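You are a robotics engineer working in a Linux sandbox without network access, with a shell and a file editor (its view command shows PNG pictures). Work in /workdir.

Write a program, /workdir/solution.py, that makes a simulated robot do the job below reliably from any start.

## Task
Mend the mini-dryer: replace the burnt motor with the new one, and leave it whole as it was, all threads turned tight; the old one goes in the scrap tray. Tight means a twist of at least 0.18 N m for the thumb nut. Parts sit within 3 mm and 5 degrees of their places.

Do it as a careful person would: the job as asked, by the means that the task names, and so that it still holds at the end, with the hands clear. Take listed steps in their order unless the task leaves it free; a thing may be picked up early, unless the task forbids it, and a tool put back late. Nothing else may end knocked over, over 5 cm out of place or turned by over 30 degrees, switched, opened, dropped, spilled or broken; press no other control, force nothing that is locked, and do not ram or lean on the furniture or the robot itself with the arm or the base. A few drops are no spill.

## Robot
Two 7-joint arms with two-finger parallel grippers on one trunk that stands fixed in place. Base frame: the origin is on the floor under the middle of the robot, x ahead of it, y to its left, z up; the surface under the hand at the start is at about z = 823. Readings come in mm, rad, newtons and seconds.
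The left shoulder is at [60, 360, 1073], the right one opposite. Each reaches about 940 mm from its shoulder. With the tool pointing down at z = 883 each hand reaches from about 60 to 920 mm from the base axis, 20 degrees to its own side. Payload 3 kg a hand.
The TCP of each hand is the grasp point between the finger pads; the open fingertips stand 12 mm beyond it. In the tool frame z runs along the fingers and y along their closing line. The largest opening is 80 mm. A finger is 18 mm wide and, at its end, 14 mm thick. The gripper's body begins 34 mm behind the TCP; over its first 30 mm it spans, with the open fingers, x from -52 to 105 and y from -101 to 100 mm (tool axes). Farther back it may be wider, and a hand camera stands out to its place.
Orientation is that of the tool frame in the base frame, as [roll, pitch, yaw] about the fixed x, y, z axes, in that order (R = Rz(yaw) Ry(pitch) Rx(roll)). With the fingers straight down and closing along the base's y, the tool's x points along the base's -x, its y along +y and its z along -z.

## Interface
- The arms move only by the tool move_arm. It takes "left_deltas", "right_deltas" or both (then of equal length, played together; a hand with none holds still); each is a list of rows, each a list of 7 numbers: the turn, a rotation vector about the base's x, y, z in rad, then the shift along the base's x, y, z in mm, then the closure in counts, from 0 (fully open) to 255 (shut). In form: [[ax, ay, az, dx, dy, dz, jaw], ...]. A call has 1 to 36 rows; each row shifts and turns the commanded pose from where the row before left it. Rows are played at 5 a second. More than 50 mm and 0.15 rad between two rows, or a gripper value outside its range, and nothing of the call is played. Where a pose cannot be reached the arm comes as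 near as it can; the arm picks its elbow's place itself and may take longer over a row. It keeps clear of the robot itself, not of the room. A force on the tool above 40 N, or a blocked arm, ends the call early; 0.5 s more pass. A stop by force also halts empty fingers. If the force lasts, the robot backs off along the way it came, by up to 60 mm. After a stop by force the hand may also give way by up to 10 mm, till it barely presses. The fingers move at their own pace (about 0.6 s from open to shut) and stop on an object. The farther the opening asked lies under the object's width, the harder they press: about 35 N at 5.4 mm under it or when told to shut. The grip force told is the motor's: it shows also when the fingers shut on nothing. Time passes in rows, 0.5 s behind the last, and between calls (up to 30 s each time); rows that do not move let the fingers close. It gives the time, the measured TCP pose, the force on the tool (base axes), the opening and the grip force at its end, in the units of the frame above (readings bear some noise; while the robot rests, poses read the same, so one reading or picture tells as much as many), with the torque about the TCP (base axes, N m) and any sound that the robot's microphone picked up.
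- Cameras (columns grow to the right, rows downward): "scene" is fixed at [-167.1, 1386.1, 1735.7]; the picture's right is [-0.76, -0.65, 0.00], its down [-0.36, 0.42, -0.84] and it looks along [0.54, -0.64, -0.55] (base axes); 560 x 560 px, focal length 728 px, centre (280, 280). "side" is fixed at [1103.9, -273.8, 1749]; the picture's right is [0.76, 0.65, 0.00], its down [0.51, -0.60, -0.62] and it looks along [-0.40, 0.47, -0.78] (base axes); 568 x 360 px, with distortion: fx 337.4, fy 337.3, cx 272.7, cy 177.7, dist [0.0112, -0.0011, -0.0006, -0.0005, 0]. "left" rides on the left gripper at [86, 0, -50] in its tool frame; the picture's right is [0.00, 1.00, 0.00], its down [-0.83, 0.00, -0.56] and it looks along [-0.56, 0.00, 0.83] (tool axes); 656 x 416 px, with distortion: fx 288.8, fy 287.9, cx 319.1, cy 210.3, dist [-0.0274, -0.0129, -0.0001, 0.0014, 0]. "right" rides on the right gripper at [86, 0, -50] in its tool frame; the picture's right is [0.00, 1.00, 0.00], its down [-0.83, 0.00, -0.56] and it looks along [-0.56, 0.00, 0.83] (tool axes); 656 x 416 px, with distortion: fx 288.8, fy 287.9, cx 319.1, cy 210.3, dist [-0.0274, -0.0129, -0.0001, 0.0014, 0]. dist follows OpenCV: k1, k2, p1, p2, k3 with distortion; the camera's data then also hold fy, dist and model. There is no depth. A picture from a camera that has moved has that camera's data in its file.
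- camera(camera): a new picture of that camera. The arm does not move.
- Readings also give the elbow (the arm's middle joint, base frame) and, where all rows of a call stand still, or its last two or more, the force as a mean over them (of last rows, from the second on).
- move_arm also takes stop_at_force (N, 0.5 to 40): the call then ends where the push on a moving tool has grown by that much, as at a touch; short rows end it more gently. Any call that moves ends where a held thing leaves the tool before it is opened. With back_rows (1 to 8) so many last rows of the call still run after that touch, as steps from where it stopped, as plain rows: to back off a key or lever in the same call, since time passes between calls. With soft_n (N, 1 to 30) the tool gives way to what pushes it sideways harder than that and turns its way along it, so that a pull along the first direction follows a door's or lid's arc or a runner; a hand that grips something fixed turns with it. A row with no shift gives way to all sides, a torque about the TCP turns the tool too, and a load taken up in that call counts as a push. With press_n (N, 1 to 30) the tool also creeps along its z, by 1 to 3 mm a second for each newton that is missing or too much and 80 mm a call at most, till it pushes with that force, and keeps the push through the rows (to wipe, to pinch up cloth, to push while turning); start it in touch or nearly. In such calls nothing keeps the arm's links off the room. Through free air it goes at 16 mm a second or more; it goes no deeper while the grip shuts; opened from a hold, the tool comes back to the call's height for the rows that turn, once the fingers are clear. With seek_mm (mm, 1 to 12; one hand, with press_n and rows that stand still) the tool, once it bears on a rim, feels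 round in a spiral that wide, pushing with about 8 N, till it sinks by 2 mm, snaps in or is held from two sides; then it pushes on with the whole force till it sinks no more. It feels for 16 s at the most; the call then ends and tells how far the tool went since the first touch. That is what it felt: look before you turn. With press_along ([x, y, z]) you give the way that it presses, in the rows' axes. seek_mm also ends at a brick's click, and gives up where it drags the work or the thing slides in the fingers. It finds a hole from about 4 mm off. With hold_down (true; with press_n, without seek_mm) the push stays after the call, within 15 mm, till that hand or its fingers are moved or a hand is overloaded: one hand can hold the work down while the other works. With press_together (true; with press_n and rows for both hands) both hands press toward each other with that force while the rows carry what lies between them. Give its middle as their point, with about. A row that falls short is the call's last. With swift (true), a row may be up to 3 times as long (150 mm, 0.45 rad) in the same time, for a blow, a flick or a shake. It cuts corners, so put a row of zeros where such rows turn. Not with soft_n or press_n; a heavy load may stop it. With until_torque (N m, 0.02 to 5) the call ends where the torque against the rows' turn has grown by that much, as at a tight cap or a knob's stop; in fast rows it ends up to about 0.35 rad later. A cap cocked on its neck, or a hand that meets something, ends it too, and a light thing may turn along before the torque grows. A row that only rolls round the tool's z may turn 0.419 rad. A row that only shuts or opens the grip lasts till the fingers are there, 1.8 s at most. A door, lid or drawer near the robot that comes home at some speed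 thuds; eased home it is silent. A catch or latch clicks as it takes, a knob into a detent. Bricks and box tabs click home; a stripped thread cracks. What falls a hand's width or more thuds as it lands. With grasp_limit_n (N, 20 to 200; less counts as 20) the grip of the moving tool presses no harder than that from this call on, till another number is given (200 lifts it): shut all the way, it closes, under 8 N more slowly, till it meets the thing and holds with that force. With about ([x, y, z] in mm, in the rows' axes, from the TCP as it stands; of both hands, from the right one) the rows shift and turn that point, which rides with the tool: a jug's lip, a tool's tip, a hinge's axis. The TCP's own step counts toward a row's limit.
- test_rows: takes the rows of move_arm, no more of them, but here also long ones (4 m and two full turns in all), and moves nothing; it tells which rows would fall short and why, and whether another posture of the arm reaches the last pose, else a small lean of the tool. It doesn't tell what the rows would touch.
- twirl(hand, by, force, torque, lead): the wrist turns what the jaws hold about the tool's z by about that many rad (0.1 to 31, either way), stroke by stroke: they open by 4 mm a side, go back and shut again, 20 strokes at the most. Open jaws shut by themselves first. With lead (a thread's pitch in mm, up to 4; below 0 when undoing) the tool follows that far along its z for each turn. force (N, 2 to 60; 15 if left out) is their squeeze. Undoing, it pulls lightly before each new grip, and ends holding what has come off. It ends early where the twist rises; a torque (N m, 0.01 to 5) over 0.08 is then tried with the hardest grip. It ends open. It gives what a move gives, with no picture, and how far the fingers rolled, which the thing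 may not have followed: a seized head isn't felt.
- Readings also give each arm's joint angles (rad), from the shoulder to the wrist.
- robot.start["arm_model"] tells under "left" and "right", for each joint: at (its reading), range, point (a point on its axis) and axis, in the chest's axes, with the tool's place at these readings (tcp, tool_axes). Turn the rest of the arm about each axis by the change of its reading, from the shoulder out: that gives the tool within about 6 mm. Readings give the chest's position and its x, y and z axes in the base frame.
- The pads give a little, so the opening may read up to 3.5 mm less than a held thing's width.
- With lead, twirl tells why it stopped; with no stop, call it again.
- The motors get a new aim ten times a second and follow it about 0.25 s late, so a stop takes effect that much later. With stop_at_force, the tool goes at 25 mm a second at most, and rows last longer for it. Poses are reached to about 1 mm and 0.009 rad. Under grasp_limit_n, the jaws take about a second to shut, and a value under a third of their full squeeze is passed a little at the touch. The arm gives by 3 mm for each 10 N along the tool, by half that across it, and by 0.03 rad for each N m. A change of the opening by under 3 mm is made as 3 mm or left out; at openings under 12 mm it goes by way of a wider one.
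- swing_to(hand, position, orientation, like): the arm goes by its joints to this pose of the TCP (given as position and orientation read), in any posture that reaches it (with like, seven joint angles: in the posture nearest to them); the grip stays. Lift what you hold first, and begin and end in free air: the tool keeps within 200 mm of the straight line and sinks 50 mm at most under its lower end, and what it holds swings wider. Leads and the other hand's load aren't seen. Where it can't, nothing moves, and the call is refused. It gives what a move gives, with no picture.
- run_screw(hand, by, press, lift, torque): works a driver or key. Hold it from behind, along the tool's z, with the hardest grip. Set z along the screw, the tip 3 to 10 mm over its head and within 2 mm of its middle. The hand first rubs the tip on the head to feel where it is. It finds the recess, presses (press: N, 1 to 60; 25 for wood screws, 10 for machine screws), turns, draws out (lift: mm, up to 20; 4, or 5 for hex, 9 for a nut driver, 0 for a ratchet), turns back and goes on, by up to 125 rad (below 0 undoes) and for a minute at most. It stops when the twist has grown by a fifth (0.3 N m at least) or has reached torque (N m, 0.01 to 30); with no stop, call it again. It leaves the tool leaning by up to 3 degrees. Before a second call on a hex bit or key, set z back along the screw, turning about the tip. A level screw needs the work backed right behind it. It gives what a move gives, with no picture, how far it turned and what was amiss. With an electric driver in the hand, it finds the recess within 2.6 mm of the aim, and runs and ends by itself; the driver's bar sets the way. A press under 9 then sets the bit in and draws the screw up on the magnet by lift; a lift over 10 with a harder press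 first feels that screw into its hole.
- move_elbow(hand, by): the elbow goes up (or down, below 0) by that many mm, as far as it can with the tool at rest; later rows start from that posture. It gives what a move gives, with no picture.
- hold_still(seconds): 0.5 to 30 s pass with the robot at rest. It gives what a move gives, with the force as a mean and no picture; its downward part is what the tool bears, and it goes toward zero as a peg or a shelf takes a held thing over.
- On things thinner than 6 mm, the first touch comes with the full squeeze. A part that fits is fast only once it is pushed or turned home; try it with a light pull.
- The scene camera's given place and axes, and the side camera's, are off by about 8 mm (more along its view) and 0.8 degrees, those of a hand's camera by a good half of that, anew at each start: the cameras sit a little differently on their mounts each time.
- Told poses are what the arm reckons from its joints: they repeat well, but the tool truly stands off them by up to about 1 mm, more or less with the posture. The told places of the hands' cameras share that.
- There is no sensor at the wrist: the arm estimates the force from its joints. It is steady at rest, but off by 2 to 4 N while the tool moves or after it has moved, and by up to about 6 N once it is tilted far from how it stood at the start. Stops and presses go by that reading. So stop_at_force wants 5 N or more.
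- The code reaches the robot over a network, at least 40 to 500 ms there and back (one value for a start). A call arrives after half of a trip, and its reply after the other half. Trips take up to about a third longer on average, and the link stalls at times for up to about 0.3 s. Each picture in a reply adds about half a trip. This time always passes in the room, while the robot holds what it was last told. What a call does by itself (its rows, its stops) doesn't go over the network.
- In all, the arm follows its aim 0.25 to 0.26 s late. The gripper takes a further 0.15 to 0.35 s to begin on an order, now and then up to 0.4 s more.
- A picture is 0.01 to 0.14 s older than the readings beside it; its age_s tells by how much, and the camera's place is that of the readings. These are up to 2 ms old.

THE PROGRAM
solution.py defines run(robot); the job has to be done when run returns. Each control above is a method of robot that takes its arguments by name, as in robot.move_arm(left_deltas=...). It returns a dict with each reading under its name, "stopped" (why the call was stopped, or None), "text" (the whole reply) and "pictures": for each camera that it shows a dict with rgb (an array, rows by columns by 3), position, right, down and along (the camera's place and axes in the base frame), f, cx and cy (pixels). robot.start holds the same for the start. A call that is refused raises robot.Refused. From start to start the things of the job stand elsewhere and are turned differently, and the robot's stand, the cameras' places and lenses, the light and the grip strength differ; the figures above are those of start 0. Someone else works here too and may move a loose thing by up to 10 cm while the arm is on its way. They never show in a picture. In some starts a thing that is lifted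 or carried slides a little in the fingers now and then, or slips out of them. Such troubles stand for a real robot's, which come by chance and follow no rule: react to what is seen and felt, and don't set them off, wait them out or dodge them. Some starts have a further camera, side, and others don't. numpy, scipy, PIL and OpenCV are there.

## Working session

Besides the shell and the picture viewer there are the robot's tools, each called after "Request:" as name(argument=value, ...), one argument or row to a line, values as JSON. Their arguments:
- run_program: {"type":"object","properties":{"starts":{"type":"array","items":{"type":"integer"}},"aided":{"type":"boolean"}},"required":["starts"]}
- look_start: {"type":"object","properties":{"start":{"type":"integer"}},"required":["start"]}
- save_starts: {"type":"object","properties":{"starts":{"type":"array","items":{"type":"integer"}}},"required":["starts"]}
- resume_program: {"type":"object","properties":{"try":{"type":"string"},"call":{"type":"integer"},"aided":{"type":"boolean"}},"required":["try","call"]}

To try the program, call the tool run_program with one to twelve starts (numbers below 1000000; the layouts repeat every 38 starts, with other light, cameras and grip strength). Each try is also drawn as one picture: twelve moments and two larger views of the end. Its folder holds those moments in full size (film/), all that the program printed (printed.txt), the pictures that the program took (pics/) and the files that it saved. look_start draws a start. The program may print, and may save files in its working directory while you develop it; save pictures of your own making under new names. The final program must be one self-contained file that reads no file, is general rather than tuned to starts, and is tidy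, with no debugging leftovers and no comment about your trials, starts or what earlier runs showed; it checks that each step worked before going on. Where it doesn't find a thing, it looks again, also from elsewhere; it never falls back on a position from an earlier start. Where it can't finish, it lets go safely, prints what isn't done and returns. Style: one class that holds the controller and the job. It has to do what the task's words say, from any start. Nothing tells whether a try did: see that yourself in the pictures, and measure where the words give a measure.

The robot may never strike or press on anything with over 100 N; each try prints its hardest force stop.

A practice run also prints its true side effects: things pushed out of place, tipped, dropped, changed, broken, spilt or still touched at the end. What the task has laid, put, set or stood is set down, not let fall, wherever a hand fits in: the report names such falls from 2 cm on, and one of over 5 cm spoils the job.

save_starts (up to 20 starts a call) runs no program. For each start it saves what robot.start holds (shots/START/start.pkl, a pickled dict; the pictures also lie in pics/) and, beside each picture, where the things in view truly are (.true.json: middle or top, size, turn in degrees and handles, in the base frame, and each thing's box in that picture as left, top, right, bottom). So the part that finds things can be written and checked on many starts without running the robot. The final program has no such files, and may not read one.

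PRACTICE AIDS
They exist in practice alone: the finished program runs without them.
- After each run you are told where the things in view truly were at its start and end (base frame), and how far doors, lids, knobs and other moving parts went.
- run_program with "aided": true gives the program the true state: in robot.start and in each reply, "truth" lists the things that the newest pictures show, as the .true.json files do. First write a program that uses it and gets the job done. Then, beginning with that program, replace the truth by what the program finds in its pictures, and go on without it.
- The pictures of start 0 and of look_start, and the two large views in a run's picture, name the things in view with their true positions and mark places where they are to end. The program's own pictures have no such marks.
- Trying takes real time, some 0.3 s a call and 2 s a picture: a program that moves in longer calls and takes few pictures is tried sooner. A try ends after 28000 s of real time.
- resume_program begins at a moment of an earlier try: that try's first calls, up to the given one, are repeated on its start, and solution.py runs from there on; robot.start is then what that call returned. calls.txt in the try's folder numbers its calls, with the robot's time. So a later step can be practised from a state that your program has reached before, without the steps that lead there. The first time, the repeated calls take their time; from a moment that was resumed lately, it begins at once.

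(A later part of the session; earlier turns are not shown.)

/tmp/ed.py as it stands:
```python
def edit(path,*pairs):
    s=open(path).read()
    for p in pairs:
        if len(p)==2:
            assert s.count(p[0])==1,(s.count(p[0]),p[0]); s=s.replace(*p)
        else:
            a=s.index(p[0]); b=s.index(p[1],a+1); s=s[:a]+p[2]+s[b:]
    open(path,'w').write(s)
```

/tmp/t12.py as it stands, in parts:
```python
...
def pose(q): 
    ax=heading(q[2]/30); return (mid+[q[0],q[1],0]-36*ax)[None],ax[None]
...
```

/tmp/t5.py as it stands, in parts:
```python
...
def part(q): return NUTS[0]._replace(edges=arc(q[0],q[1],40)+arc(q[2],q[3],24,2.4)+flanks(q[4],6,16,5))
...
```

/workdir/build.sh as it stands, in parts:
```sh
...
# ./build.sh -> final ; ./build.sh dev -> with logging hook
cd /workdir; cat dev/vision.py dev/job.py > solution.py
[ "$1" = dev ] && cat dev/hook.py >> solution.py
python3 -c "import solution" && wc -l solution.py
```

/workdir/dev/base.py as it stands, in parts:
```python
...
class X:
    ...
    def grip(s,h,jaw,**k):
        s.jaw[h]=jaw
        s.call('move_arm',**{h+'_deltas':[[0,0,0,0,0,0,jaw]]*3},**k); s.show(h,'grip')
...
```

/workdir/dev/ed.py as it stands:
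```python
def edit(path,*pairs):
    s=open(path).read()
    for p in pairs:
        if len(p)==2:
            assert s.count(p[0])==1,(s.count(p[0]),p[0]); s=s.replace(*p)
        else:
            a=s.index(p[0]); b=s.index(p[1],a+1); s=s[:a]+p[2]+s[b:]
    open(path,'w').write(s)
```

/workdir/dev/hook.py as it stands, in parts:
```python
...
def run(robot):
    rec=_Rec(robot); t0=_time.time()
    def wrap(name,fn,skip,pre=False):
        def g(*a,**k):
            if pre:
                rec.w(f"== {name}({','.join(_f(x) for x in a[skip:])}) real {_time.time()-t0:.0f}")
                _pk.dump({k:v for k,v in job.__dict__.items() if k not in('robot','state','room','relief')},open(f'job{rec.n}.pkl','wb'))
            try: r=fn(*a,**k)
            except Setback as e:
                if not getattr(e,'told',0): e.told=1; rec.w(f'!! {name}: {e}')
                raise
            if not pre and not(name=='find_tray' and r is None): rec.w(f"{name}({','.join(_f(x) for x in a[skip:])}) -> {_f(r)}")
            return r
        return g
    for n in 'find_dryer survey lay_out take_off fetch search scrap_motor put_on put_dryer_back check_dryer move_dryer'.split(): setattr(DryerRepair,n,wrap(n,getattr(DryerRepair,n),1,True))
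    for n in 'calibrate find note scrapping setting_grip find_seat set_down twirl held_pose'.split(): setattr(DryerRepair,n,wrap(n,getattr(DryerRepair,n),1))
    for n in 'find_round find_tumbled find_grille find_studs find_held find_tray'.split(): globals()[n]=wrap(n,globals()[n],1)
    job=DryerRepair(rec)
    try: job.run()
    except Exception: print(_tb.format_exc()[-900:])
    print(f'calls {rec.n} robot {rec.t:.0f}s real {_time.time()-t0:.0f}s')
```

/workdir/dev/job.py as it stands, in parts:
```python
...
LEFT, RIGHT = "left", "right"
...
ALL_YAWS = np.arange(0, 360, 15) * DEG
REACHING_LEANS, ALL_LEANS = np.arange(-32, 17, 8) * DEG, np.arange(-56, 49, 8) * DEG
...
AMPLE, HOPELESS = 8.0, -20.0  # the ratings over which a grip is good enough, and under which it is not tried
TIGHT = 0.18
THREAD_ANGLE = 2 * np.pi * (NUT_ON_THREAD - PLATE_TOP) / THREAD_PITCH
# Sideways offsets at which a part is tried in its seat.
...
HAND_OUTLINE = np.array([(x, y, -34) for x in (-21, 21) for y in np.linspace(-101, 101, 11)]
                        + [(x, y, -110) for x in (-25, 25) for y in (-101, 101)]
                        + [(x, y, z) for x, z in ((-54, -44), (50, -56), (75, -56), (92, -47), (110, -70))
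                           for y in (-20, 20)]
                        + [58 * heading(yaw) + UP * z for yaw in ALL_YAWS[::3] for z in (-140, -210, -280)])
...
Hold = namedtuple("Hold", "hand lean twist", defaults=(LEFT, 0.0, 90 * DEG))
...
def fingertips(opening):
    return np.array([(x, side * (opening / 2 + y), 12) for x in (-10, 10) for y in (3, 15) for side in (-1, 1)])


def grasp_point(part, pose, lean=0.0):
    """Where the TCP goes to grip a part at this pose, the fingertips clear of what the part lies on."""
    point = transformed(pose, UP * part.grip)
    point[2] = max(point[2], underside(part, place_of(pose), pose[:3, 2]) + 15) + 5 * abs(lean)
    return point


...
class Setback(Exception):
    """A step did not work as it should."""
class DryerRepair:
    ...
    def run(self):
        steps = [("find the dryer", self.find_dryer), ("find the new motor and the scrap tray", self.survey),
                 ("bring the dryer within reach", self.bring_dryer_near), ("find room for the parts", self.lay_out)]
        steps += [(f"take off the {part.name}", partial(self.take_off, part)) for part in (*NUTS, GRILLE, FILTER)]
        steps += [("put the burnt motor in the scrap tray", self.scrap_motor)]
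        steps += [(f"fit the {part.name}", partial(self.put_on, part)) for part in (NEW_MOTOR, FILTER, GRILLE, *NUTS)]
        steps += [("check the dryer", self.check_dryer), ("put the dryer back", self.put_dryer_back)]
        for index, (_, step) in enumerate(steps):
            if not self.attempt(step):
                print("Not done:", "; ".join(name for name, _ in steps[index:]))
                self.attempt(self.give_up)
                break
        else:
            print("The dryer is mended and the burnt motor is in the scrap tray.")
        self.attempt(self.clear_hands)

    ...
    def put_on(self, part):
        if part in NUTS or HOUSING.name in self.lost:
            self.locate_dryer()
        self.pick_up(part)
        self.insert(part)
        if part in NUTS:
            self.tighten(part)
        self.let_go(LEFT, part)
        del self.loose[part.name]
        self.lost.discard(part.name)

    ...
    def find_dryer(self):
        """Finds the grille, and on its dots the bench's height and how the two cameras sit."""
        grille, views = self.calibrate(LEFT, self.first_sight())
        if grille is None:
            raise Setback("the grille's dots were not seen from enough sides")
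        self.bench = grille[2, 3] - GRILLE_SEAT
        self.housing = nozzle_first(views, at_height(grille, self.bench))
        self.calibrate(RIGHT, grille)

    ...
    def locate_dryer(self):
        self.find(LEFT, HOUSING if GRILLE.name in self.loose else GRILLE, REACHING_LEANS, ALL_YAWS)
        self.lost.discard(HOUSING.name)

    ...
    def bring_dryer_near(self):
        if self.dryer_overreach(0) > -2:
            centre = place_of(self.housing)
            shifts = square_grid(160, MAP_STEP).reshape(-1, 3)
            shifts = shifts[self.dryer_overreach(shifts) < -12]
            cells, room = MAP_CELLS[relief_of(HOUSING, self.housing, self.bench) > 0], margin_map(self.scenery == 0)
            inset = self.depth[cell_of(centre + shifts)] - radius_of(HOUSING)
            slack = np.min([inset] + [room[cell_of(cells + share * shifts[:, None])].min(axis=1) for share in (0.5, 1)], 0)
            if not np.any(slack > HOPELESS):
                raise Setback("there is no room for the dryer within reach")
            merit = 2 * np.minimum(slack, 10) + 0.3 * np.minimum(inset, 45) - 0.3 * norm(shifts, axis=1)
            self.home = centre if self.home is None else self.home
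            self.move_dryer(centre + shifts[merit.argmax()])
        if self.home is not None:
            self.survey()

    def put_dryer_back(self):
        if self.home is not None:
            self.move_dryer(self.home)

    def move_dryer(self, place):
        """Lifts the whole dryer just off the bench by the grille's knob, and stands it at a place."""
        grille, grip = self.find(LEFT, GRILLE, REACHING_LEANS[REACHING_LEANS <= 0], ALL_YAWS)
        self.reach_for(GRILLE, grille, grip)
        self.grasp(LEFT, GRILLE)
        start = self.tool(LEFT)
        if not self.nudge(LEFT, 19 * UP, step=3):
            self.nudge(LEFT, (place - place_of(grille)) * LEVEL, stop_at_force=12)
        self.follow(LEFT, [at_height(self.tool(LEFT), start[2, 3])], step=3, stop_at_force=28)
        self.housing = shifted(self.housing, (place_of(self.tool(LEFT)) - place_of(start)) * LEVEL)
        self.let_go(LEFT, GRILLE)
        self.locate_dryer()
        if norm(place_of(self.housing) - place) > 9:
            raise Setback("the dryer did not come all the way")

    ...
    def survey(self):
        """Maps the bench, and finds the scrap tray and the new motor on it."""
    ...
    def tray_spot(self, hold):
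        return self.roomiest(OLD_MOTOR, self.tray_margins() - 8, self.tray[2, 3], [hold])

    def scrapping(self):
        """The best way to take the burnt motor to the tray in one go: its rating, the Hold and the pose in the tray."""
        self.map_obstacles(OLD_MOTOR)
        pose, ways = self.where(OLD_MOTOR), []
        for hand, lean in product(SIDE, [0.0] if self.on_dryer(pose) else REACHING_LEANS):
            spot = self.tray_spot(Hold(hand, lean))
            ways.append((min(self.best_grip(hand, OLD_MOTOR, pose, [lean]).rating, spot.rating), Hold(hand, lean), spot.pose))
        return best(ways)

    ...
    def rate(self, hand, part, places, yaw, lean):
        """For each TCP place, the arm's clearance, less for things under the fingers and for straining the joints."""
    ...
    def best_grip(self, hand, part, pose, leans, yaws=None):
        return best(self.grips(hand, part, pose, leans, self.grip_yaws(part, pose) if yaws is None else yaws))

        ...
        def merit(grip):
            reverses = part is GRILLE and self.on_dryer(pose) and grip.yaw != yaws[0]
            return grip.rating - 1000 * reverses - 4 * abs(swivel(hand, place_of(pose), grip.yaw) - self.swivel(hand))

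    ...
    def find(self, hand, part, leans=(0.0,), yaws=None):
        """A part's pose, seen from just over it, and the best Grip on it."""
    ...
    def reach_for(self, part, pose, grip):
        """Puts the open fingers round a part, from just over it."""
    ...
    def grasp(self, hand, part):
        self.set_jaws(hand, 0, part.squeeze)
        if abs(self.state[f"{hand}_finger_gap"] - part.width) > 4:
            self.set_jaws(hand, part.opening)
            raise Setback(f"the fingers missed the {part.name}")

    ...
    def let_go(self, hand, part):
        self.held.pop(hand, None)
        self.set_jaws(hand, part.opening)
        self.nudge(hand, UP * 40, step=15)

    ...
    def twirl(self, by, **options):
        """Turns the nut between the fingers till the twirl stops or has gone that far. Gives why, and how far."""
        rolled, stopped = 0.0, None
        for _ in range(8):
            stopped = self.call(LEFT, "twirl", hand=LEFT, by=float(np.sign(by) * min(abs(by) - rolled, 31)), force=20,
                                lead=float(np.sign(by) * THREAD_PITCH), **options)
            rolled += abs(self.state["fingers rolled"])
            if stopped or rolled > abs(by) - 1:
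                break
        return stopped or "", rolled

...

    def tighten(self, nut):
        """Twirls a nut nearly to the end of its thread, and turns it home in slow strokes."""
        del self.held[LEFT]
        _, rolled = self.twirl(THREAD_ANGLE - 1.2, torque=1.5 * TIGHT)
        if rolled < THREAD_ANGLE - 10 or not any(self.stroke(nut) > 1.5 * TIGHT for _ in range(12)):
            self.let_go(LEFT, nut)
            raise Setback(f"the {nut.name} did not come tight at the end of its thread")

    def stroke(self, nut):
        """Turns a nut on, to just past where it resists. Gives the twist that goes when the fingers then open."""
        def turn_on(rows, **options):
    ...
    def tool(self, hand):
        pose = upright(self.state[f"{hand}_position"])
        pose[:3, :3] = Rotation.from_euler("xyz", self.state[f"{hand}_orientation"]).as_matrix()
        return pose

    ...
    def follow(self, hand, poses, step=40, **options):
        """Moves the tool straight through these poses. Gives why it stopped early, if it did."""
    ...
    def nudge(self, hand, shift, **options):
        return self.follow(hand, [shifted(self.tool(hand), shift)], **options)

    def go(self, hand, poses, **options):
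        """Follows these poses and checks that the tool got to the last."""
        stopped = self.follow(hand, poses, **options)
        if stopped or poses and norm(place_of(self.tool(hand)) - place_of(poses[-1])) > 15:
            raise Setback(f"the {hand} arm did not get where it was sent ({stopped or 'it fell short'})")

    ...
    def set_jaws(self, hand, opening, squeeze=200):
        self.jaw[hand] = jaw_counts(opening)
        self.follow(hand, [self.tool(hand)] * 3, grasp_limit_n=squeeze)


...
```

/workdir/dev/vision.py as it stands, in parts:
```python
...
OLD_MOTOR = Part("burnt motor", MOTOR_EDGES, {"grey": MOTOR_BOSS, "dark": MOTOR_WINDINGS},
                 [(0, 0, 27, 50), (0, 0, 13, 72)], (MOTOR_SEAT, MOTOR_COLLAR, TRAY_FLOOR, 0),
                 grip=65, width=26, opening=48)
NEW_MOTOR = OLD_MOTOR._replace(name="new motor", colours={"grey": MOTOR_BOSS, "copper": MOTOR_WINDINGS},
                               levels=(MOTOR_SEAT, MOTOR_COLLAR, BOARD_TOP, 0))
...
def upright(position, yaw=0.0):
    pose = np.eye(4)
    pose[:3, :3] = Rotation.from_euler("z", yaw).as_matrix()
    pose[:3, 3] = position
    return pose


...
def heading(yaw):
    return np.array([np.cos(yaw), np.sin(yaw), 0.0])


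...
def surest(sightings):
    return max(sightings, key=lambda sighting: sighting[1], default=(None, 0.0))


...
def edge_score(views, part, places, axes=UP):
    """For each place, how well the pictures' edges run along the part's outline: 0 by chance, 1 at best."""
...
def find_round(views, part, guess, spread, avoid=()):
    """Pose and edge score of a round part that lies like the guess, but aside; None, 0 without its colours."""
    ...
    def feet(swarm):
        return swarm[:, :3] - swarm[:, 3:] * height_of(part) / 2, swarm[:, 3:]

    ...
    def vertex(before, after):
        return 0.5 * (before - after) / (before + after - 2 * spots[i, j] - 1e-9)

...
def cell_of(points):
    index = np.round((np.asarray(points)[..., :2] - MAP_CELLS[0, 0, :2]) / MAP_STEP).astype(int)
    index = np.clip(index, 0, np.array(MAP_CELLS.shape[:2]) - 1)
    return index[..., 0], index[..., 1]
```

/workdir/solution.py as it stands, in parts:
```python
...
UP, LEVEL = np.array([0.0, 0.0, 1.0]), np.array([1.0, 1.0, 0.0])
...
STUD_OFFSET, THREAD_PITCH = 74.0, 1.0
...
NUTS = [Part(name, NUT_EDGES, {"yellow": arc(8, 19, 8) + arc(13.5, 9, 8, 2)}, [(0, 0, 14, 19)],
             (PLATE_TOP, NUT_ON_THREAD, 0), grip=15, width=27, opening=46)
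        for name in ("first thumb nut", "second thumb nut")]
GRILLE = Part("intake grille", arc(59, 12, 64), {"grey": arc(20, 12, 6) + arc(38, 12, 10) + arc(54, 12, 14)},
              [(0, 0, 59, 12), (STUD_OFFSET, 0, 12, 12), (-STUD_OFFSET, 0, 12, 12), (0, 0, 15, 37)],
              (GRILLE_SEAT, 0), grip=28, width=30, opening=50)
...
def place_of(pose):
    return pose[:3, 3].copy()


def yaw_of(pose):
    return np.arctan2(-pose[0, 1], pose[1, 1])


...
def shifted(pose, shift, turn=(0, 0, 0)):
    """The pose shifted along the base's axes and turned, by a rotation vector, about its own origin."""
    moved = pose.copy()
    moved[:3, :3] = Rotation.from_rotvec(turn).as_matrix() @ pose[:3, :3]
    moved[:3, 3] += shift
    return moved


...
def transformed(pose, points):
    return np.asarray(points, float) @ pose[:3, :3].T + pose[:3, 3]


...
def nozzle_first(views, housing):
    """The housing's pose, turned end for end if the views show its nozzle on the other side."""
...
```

```bash
cd /workdir && grep -l crack runs/*/log.txt; cp dev/job_019.py dev/job.py && python3 - <<'E'
exec(open('/workdir/dev/ed.py').read())
edit('dev/job.py',
('''    def tighten(self, nut):
        """Runs a nut down its whole thread to twice the twist that is wanted, or somewhat less if the pads slip."""
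        del self.held[LEFT]
        stopped, rolled = self.twirl(THREAD_ANGLE + 8, torque=2 * TIGHT)
        if not stopped:
            stopped, _ = self.twirl(12, torque=1.5 * TIGHT)
        if "rose to the torque" not in stopped or rolled < THREAD_ANGLE - 10:
            self.let_go(LEFT, nut)
            raise Setback(f"the {nut.name} did not come tight at the end of its thread")
''','''    def run_down(self, nut):
        """Twirls a nut to just short of the end of its thread."""
        del self.held[LEFT]
        _, rolled = self.twirl(THREAD_ANGLE - 2 * STROKE, torque=2 * TIGHT)
        if rolled < THREAD_ANGLE - 4:
            self.let_go(LEFT, nut)
            raise Setback(f"the {nut.name} did not run down its thread")

    def tighten(self, nut):
        """Turns a nut on with the hardest grip, stroke by stroke, till three strokes have met the twist wanted.

        The fingers close across the line of the studs, which keeps the loose dryer from swinging round.
        """
        self.locate_dryer()
        self.reach_for(nut, *self.find(LEFT, nut, yaws=yaw_of(self.housing) + np.array([0, np.pi])))
        middle, twists = self.tool(LEFT), []
        while not (is_tight := sum(twist > TIGHT for twist in twists) >= 3) and len(twists) < 16:
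            twists.append(self.stroke(nut, middle))
        self.let_go(LEFT, nut)
        if not is_tight:
            raise Setback(f"the {nut.name} did not come tight")

    def stroke(self, nut, middle):
        """One short turn of a nut, round this pose of the tool. Gives the twist that goes as the fingers let go."""
        self.go(LEFT, [shifted(middle, 0, UP * STROKE / 2)])
        self.grasp(LEFT, nut)
        self.follow(LEFT, [shifted(middle, 0, -UP * STROKE / 2)])
        loaded = self.state["left_moment"][2]
        self.set_jaws(LEFT, nut.opening)
        return loaded - self.state["left_moment"][2]
'''),
('''            self.tighten(part)
''','''            self.run_down(part)
'''),
('TIGHT = 0.18\n','TIGHT, STROKE = 0.18, 0.42  # the twist of a tight nut in N m, and the turn of one tightening stroke\n'),
('''        steps += [("check the dryer"''','''        steps += [(f"tighten the {nut.name}", partial(self.tighten, nut)) for nut in NUTS]
        steps += [("check the dryer"'''),
('''        self.housing = nozzle_first(''','''        self.housing = self.home = nozzle_first('''),
('''            self.home = centre if self.home is None else self.home
            self.move_dryer(centre + shifts[merit.argmax()])
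        if self.home is not None:
            self.survey()

    def put_dryer_back(self):
        if self.home is not None:
            self.move_dryer(self.home)

    def move_dryer(self, place):
        """Lifts the whole dryer just off the bench by the grille's knob, and stands it at a place."""
''','''            self.move_dryer(shifted(self.housing, shifts[merit.argmax()]))
        if self.dryer_offset(self.home) > 6:
            self.survey()

    def put_dryer_back(self):
        if self.dryer_offset(self.home) > 25:
            self.move_dryer(self.home)

    def dryer_offset(self, pose):
        """How far the dryer stands from a pose, at the stud that is farther off."""
        studs = [[side * STUD_OFFSET, 0, 0] for side in (-1, 1)]
        return norm(transformed(self.housing, studs) - transformed(pose, studs), axis=1).max()

    def move_dryer(self, goal):
        """Lifts the whole dryer just off the bench by the grille's knob, and stands it at a pose."""
'''),
('''            self.nudge(LEFT, (place - place_of(grille)) * LEVEL, stop_at_force=12)
''','''            self.follow(LEFT, [goal @ inv(self.housing) @ self.tool(LEFT)], stop_at_force=12)
'''),
('''        if norm(place_of(self.housing) - place) > 9:
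''','''        if norm(place_of(self.housing) - place_of(goal)) > 9:
'''),
('''        grille, grip = self.find(LEFT, GRILLE, REACHING_LEANS[REACHING_LEANS <= 0], ALL_YAWS)
        self.reach_for(GRILLE, grille, grip)
''','''        self.reach_for(GRILLE, *self.find(LEFT, GRILLE, REACHING_LEANS[REACHING_LEANS <= 0], ALL_YAWS))
'''),
("if stopped or rolled > abs(by) - 1:","if stopped or rolled > abs(by) - STROKE:"),
)
edit('dev/hook.py',("check_dryer move_dryer'","check_dryer move_dryer tighten'"),("twirl held_pose","twirl stroke held_pose"))
E
./build.sh dev; awk 'length>120' solution.py | wc -l; grep -A12 "burnt motor" runs/019_start77/log.txt | grep -B14 -A8 '!!' | head -40 | cut -c1-220
```

```text
1507 solution.py
25
214 860s held_pose(left) -> <717.1 -11.6 811.5 y-150.0 t0.2>
214 860s held_pose(left) -> <717.1 -11.6 811.5 y-150.0 t0.2>
214 860s note(burnt motor,<717.1 -11.6 811.4 y-150.0 t0.0>) -> None
215 862s   . move_arm l p[717.3, -11.6, 876.2] F[0.4, -0.6, 1.6] M[0.07, 0.15, -0.07] gap 47.7 0.1 q[0.4, 0.9, 0.1, 1.2, -0.1, 1.0, -2.0] 
216 863s set_down(left,<716.0 -12.0 811.4 y-0.0 t0.0>) -> True
216 863s scrapping() -> (26.00,(right,0.00,1.57),<764.0 -132.0 815.4 y-0.0 t0.0>)
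221 881s   . move_arm r p[717.7, -12.0, 960.1] F[-0.8, -0.3, 2.7] M[-0.11, -0.07, 0.08] gap 48.1 0.1 q[0.3, 0.8, 0.3, 1.3, -0.2, 1.2, -3.1] 
223 883s   T [(' motor', [717, -11, 847], -105, 0)]
223 883s find_round(burnt motor,<717.1 -11.6 811.4 y-150.0 t0.0>,15,([751.28, 426.56, 819.43])) -> (<717.1 -11.6 811.4 y-150.0 t0.0>,0.51)
223 883s note(burnt motor,<717.1 -11.6 811.4 y-150.0 t0.0>) -> None
223 883s find(right,burnt motor,(0.00)) -> (<717.1 -11.6 811.4 y-150.0 t0.0>,Grip(26,right,210,0))
224 888s   . move_arm r p[716.9, -11.9, 876.6] F[-0.5, -0.7, 2.8] M[-0.14, -0.08, 0.06] gap 48.1 0.1 q[0.3, 0.8, 0.3, 1.3, -0.2, 1.0, -3.1] 
226 892s   . move_arm r p[716.9, -11.9, 876.6] F[-0.6, -0.6, 2.7] M[-0.14, -0.09, 0.06] gap 0.0 34.1 q[0.3, 0.8, 0.3, 1.3, -0.2, 1.0, -3.1] 
227 894s   . move_arm r p[716.9, -11.9, 876.6] F[-0.5, -0.6, 2.8] M[-0.15, -0.09, 0.06] gap 48.1 0.0 q[0.3, 0.8, 0.3, 1.3, -0.2, 1.0, -3.1] 
227 894s !! scrap_motor: the fingers missed the burnt motor
229 902s == scrap_motor() real 839
232 906s   T [(' motor', [797, 32, 847], -105, 0)]
232 906s find_tray(811.43) -> <763.5 -138.9 815.4 y35.5 t0.0>
232 906s == search(burnt motor) real 842
233 910s   . move_arm l p[630.5, 520.0, 1183.3] F[1.3, -0.2, 1.0] M[0.14, 0.14, -0.19] gap 79.7 0.0 q[-0.6, 0.1, 0.3, 1.7, -0.0, 1.4, -0.3] 
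244 932s find_round(burnt motor,<717.1 -11.6 846.4 y-150.0 t0.0>,130,([751.28, 426.56, 819.43])) -> (<796.0 31.7 846.4 y-150.0 t0.0>,0.11)
244 932s find_round(burnt motor,<717.1 -11.6 858.4 y-150.0 t0.0>,130,([751.28, 426.56, 819.43])) -> (<595.3 3.2 858.4 y-150.0 t0.0>,0.06)
244 932s find_round(burnt motor,<717.1 -11.6 815.4 y-150.0 t0.0>,130,([751.28, 426.56, 819.43])) -> (<796.7 30.4 815.4 y-150.0 t0.0>,0.41)
```

```bash
cd /workdir && awk 'length>120{print FILENAME":"FNR": "$0}' dev/vision.py dev/job.py
```

```text
dev/vision.py:89:     return feet[..., 2] + np.min([np.minimum(top * rise, 0) - radius * spread for _, _, radius, top in part.solid], axis=0)
dev/vision.py:305:     """Pose and edge score of a round part that lies any way over these places of the bench; None, 0 without its colours.
dev/vision.py:350:     start = max((np.array([down, degrees]) for down in np.arange(-3, 14, 0.5) for degrees in range(-14, 15, 2)), key=score)
dev/vision.py:396:     return grid[i, j, :2] + step * np.c_[vertex(spots[i - 1, j], spots[i + 1, j]), vertex(spots[i, j - 1], spots[i, j + 1])]
dev/job.py:18: FEELING = [radius * heading(2 * np.pi * i / count) for radius, count in ((0, 2), (0.9, 5), (1.8, 7)) for i in range(count)]
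dev/job.py:272:             slack = np.min([inset] + [room[cell_of(cells + share * shifts[:, None])].min(axis=1) for share in (0.5, 1)], 0)
dev/job.py:318:         motor, score = surest(find_round([view], NEW_MOTOR, upright(middle), 200) for view, middle in zip(views, middles))
dev/job.py:362:             ways.append((min(self.best_grip(hand, OLD_MOTOR, pose, [lean]).rating, spot.rating), Hold(hand, lean), spot.pose))
dev/job.py:390:         body, tips = (places[:, None] + transformed(pose, points) for points in (HAND_OUTLINE, fingertips(part.opening)))
dev/job.py:408:         ratings = np.array([np.min([floor[cell_of(places + x * heading(yaw))] - radius for x, _, radius, _ in part.solid], 0)
dev/job.py:411:             table = [self.rate(hand, part, places + grasp_point(part, np.eye(4), lean), yaw + twist, lean) for yaw in ALL_YAWS]
dev/job.py:498:             pose, score = surest((pose, edge_score(views, part, place_of(pose)[None], pose[:3, 2])[0]) for pose in poses)
dev/job.py:816:             turn, shift = Rotation.from_matrix(pose[:3, :3] @ last[:3, :3].T).as_rotvec(), place_of(pose) - place_of(last)
dev/job.py:868:         rims = [[x, y, z] + radius * heading(yaw) for x, y, radius, top in part.solid for z in (0, top) for yaw in ALL_YAWS]
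```

```bash
cd /workdir && python3 - <<'E'
exec(open('/workdir/dev/ed.py').read())
edit('dev/vision.py',
('''    return feet[..., 2] + np.min([np.minimum(top * rise, 0) - radius * spread for _, _, radius, top in part.solid], axis=0)
''','''    lows = [np.minimum(top * rise, 0) - radius * spread for _, _, radius, top in part.solid]
    return feet[..., 2] + np.min(lows, axis=0)
'''),
('Pose and edge score of a round part that lies any way over these places of the bench; None, 0 without its colours.','Pose and edge score of a round part that lies any way over this ground; None, 0 without its colours.'),
('''    start = max((np.array([down, degrees]) for down in np.arange(-3, 14, 0.5) for degrees in range(-14, 15, 2)), key=score)
''','''    start = np.array(max(product(np.arange(-3, 14, 0.5), range(-14, 15, 2)), key=score))
'''),
('''    return grid[i, j, :2] + step * np.c_[vertex(spots[i - 1, j], spots[i + 1, j]), vertex(spots[i, j - 1], spots[i, j + 1])]
''','''    fine = np.c_[vertex(spots[i - 1, j], spots[i + 1, j]), vertex(spots[i, j - 1], spots[i, j + 1])]
    return grid[i, j, :2] + step * fine
'''))
edit('dev/job.py',
('''FEELING = [radius * heading(2 * np.pi * i / count) for radius, count in ((0, 2), (0.9, 5), (1.8, 7)) for i in range(count)]
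''','''FEELING = [radius * heading(2 * np.pi * i / count)
           for radius, count in ((0, 2), (0.9, 5), (1.8, 7)) for i in range(count)]
'''),
('''            slack = np.min([inset] + [room[cell_of(cells + share * shifts[:, None])].min(axis=1) for share in (0.5, 1)], 0)
''','''            gaps = [room[cell_of(cells + share * shifts[:, None])].min(axis=1) for share in (0.5, 1)]
            slack = np.min([inset, *gaps], axis=0)
'''),
('''        motor, score = surest(find_round([view], NEW_MOTOR, upright(middle), 200) for view, middle in zip(views, middles))
''','''        motor, score = surest(find_round([view], NEW_MOTOR, upright(middle), 200)
                              for view, middle in zip(views, middles))
'''),
('''            spot = self.tray_spot(Hold(hand, lean))
            ways.append((min(self.best_grip(hand, OLD_MOTOR, pose, [lean]).rating, spot.rating), Hold(hand, lean), spot.pose))
''','''            grip, spot = self.best_grip(hand, OLD_MOTOR, pose, [lean]), self.tray_spot(Hold(hand, lean))
            ways.append((min(grip.rating, spot.rating), Hold(hand, lean), spot.pose))
'''),
('''        body, tips = (places[:, None] + transformed(pose, points) for points in (HAND_OUTLINE, fingertips(part.opening)))
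''','''        tips = places[:, None] + transformed(pose, fingertips(part.opening))
        body = places[:, None] + transformed(pose, HAND_OUTLINE)
'''),
('''        ratings = np.array([np.min([floor[cell_of(places + x * heading(yaw))] - radius for x, _, radius, _ in part.solid], 0)
                            for yaw in yaws])
''','''        ratings = np.min([[floor[cell_of(places + x * heading(yaw))] - radius for yaw in yaws]
                          for x, _, radius, _ in part.solid], axis=0)
'''),
('''            table = [self.rate(hand, part, places + grasp_point(part, np.eye(4), lean), yaw + twist, lean) for yaw in ALL_YAWS]
''','''            points = places + grasp_point(part, np.eye(4), lean)
            table = [self.rate(hand, part, points, yaw + twist, lean) for yaw in ALL_YAWS]
'''),
('''            pose, score = surest((pose, edge_score(views, part, place_of(pose)[None], pose[:3, 2])[0]) for pose in poses)
''','''            pose, score = surest((pose, edge_score(views, part, pose[None, :3, 3], pose[:3, 2])[0]) for pose in poses)
'''),
('''            turn, shift = Rotation.from_matrix(pose[:3, :3] @ last[:3, :3].T).as_rotvec(), place_of(pose) - place_of(last)
''','''            turn = Rotation.from_matrix(pose[:3, :3] @ last[:3, :3].T).as_rotvec()
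            shift = place_of(pose) - place_of(last)
'''),
('''        rims = [[x, y, z] + radius * heading(yaw) for x, y, radius, top in part.solid for z in (0, top) for yaw in ALL_YAWS]
''','''        rims = [[x, y, z] + radius * heading(yaw)
                for x, y, radius, top in part.solid for z in (0, top) for yaw in ALL_YAWS]
'''))
E
./build.sh; awk 'length>120' solution.py | wc -l; ./build.sh dev; python3 -c "
print([l+114 for l in (4,20,21,24,25,26,27,28,29,32,33,34,36,37)])"
```

```text
1460 solution.py
0
1516 solution.py
[118, 134, 135, 138, 139, 140, 141, 142, 143, 146, 147, 148, 150, 151]
```

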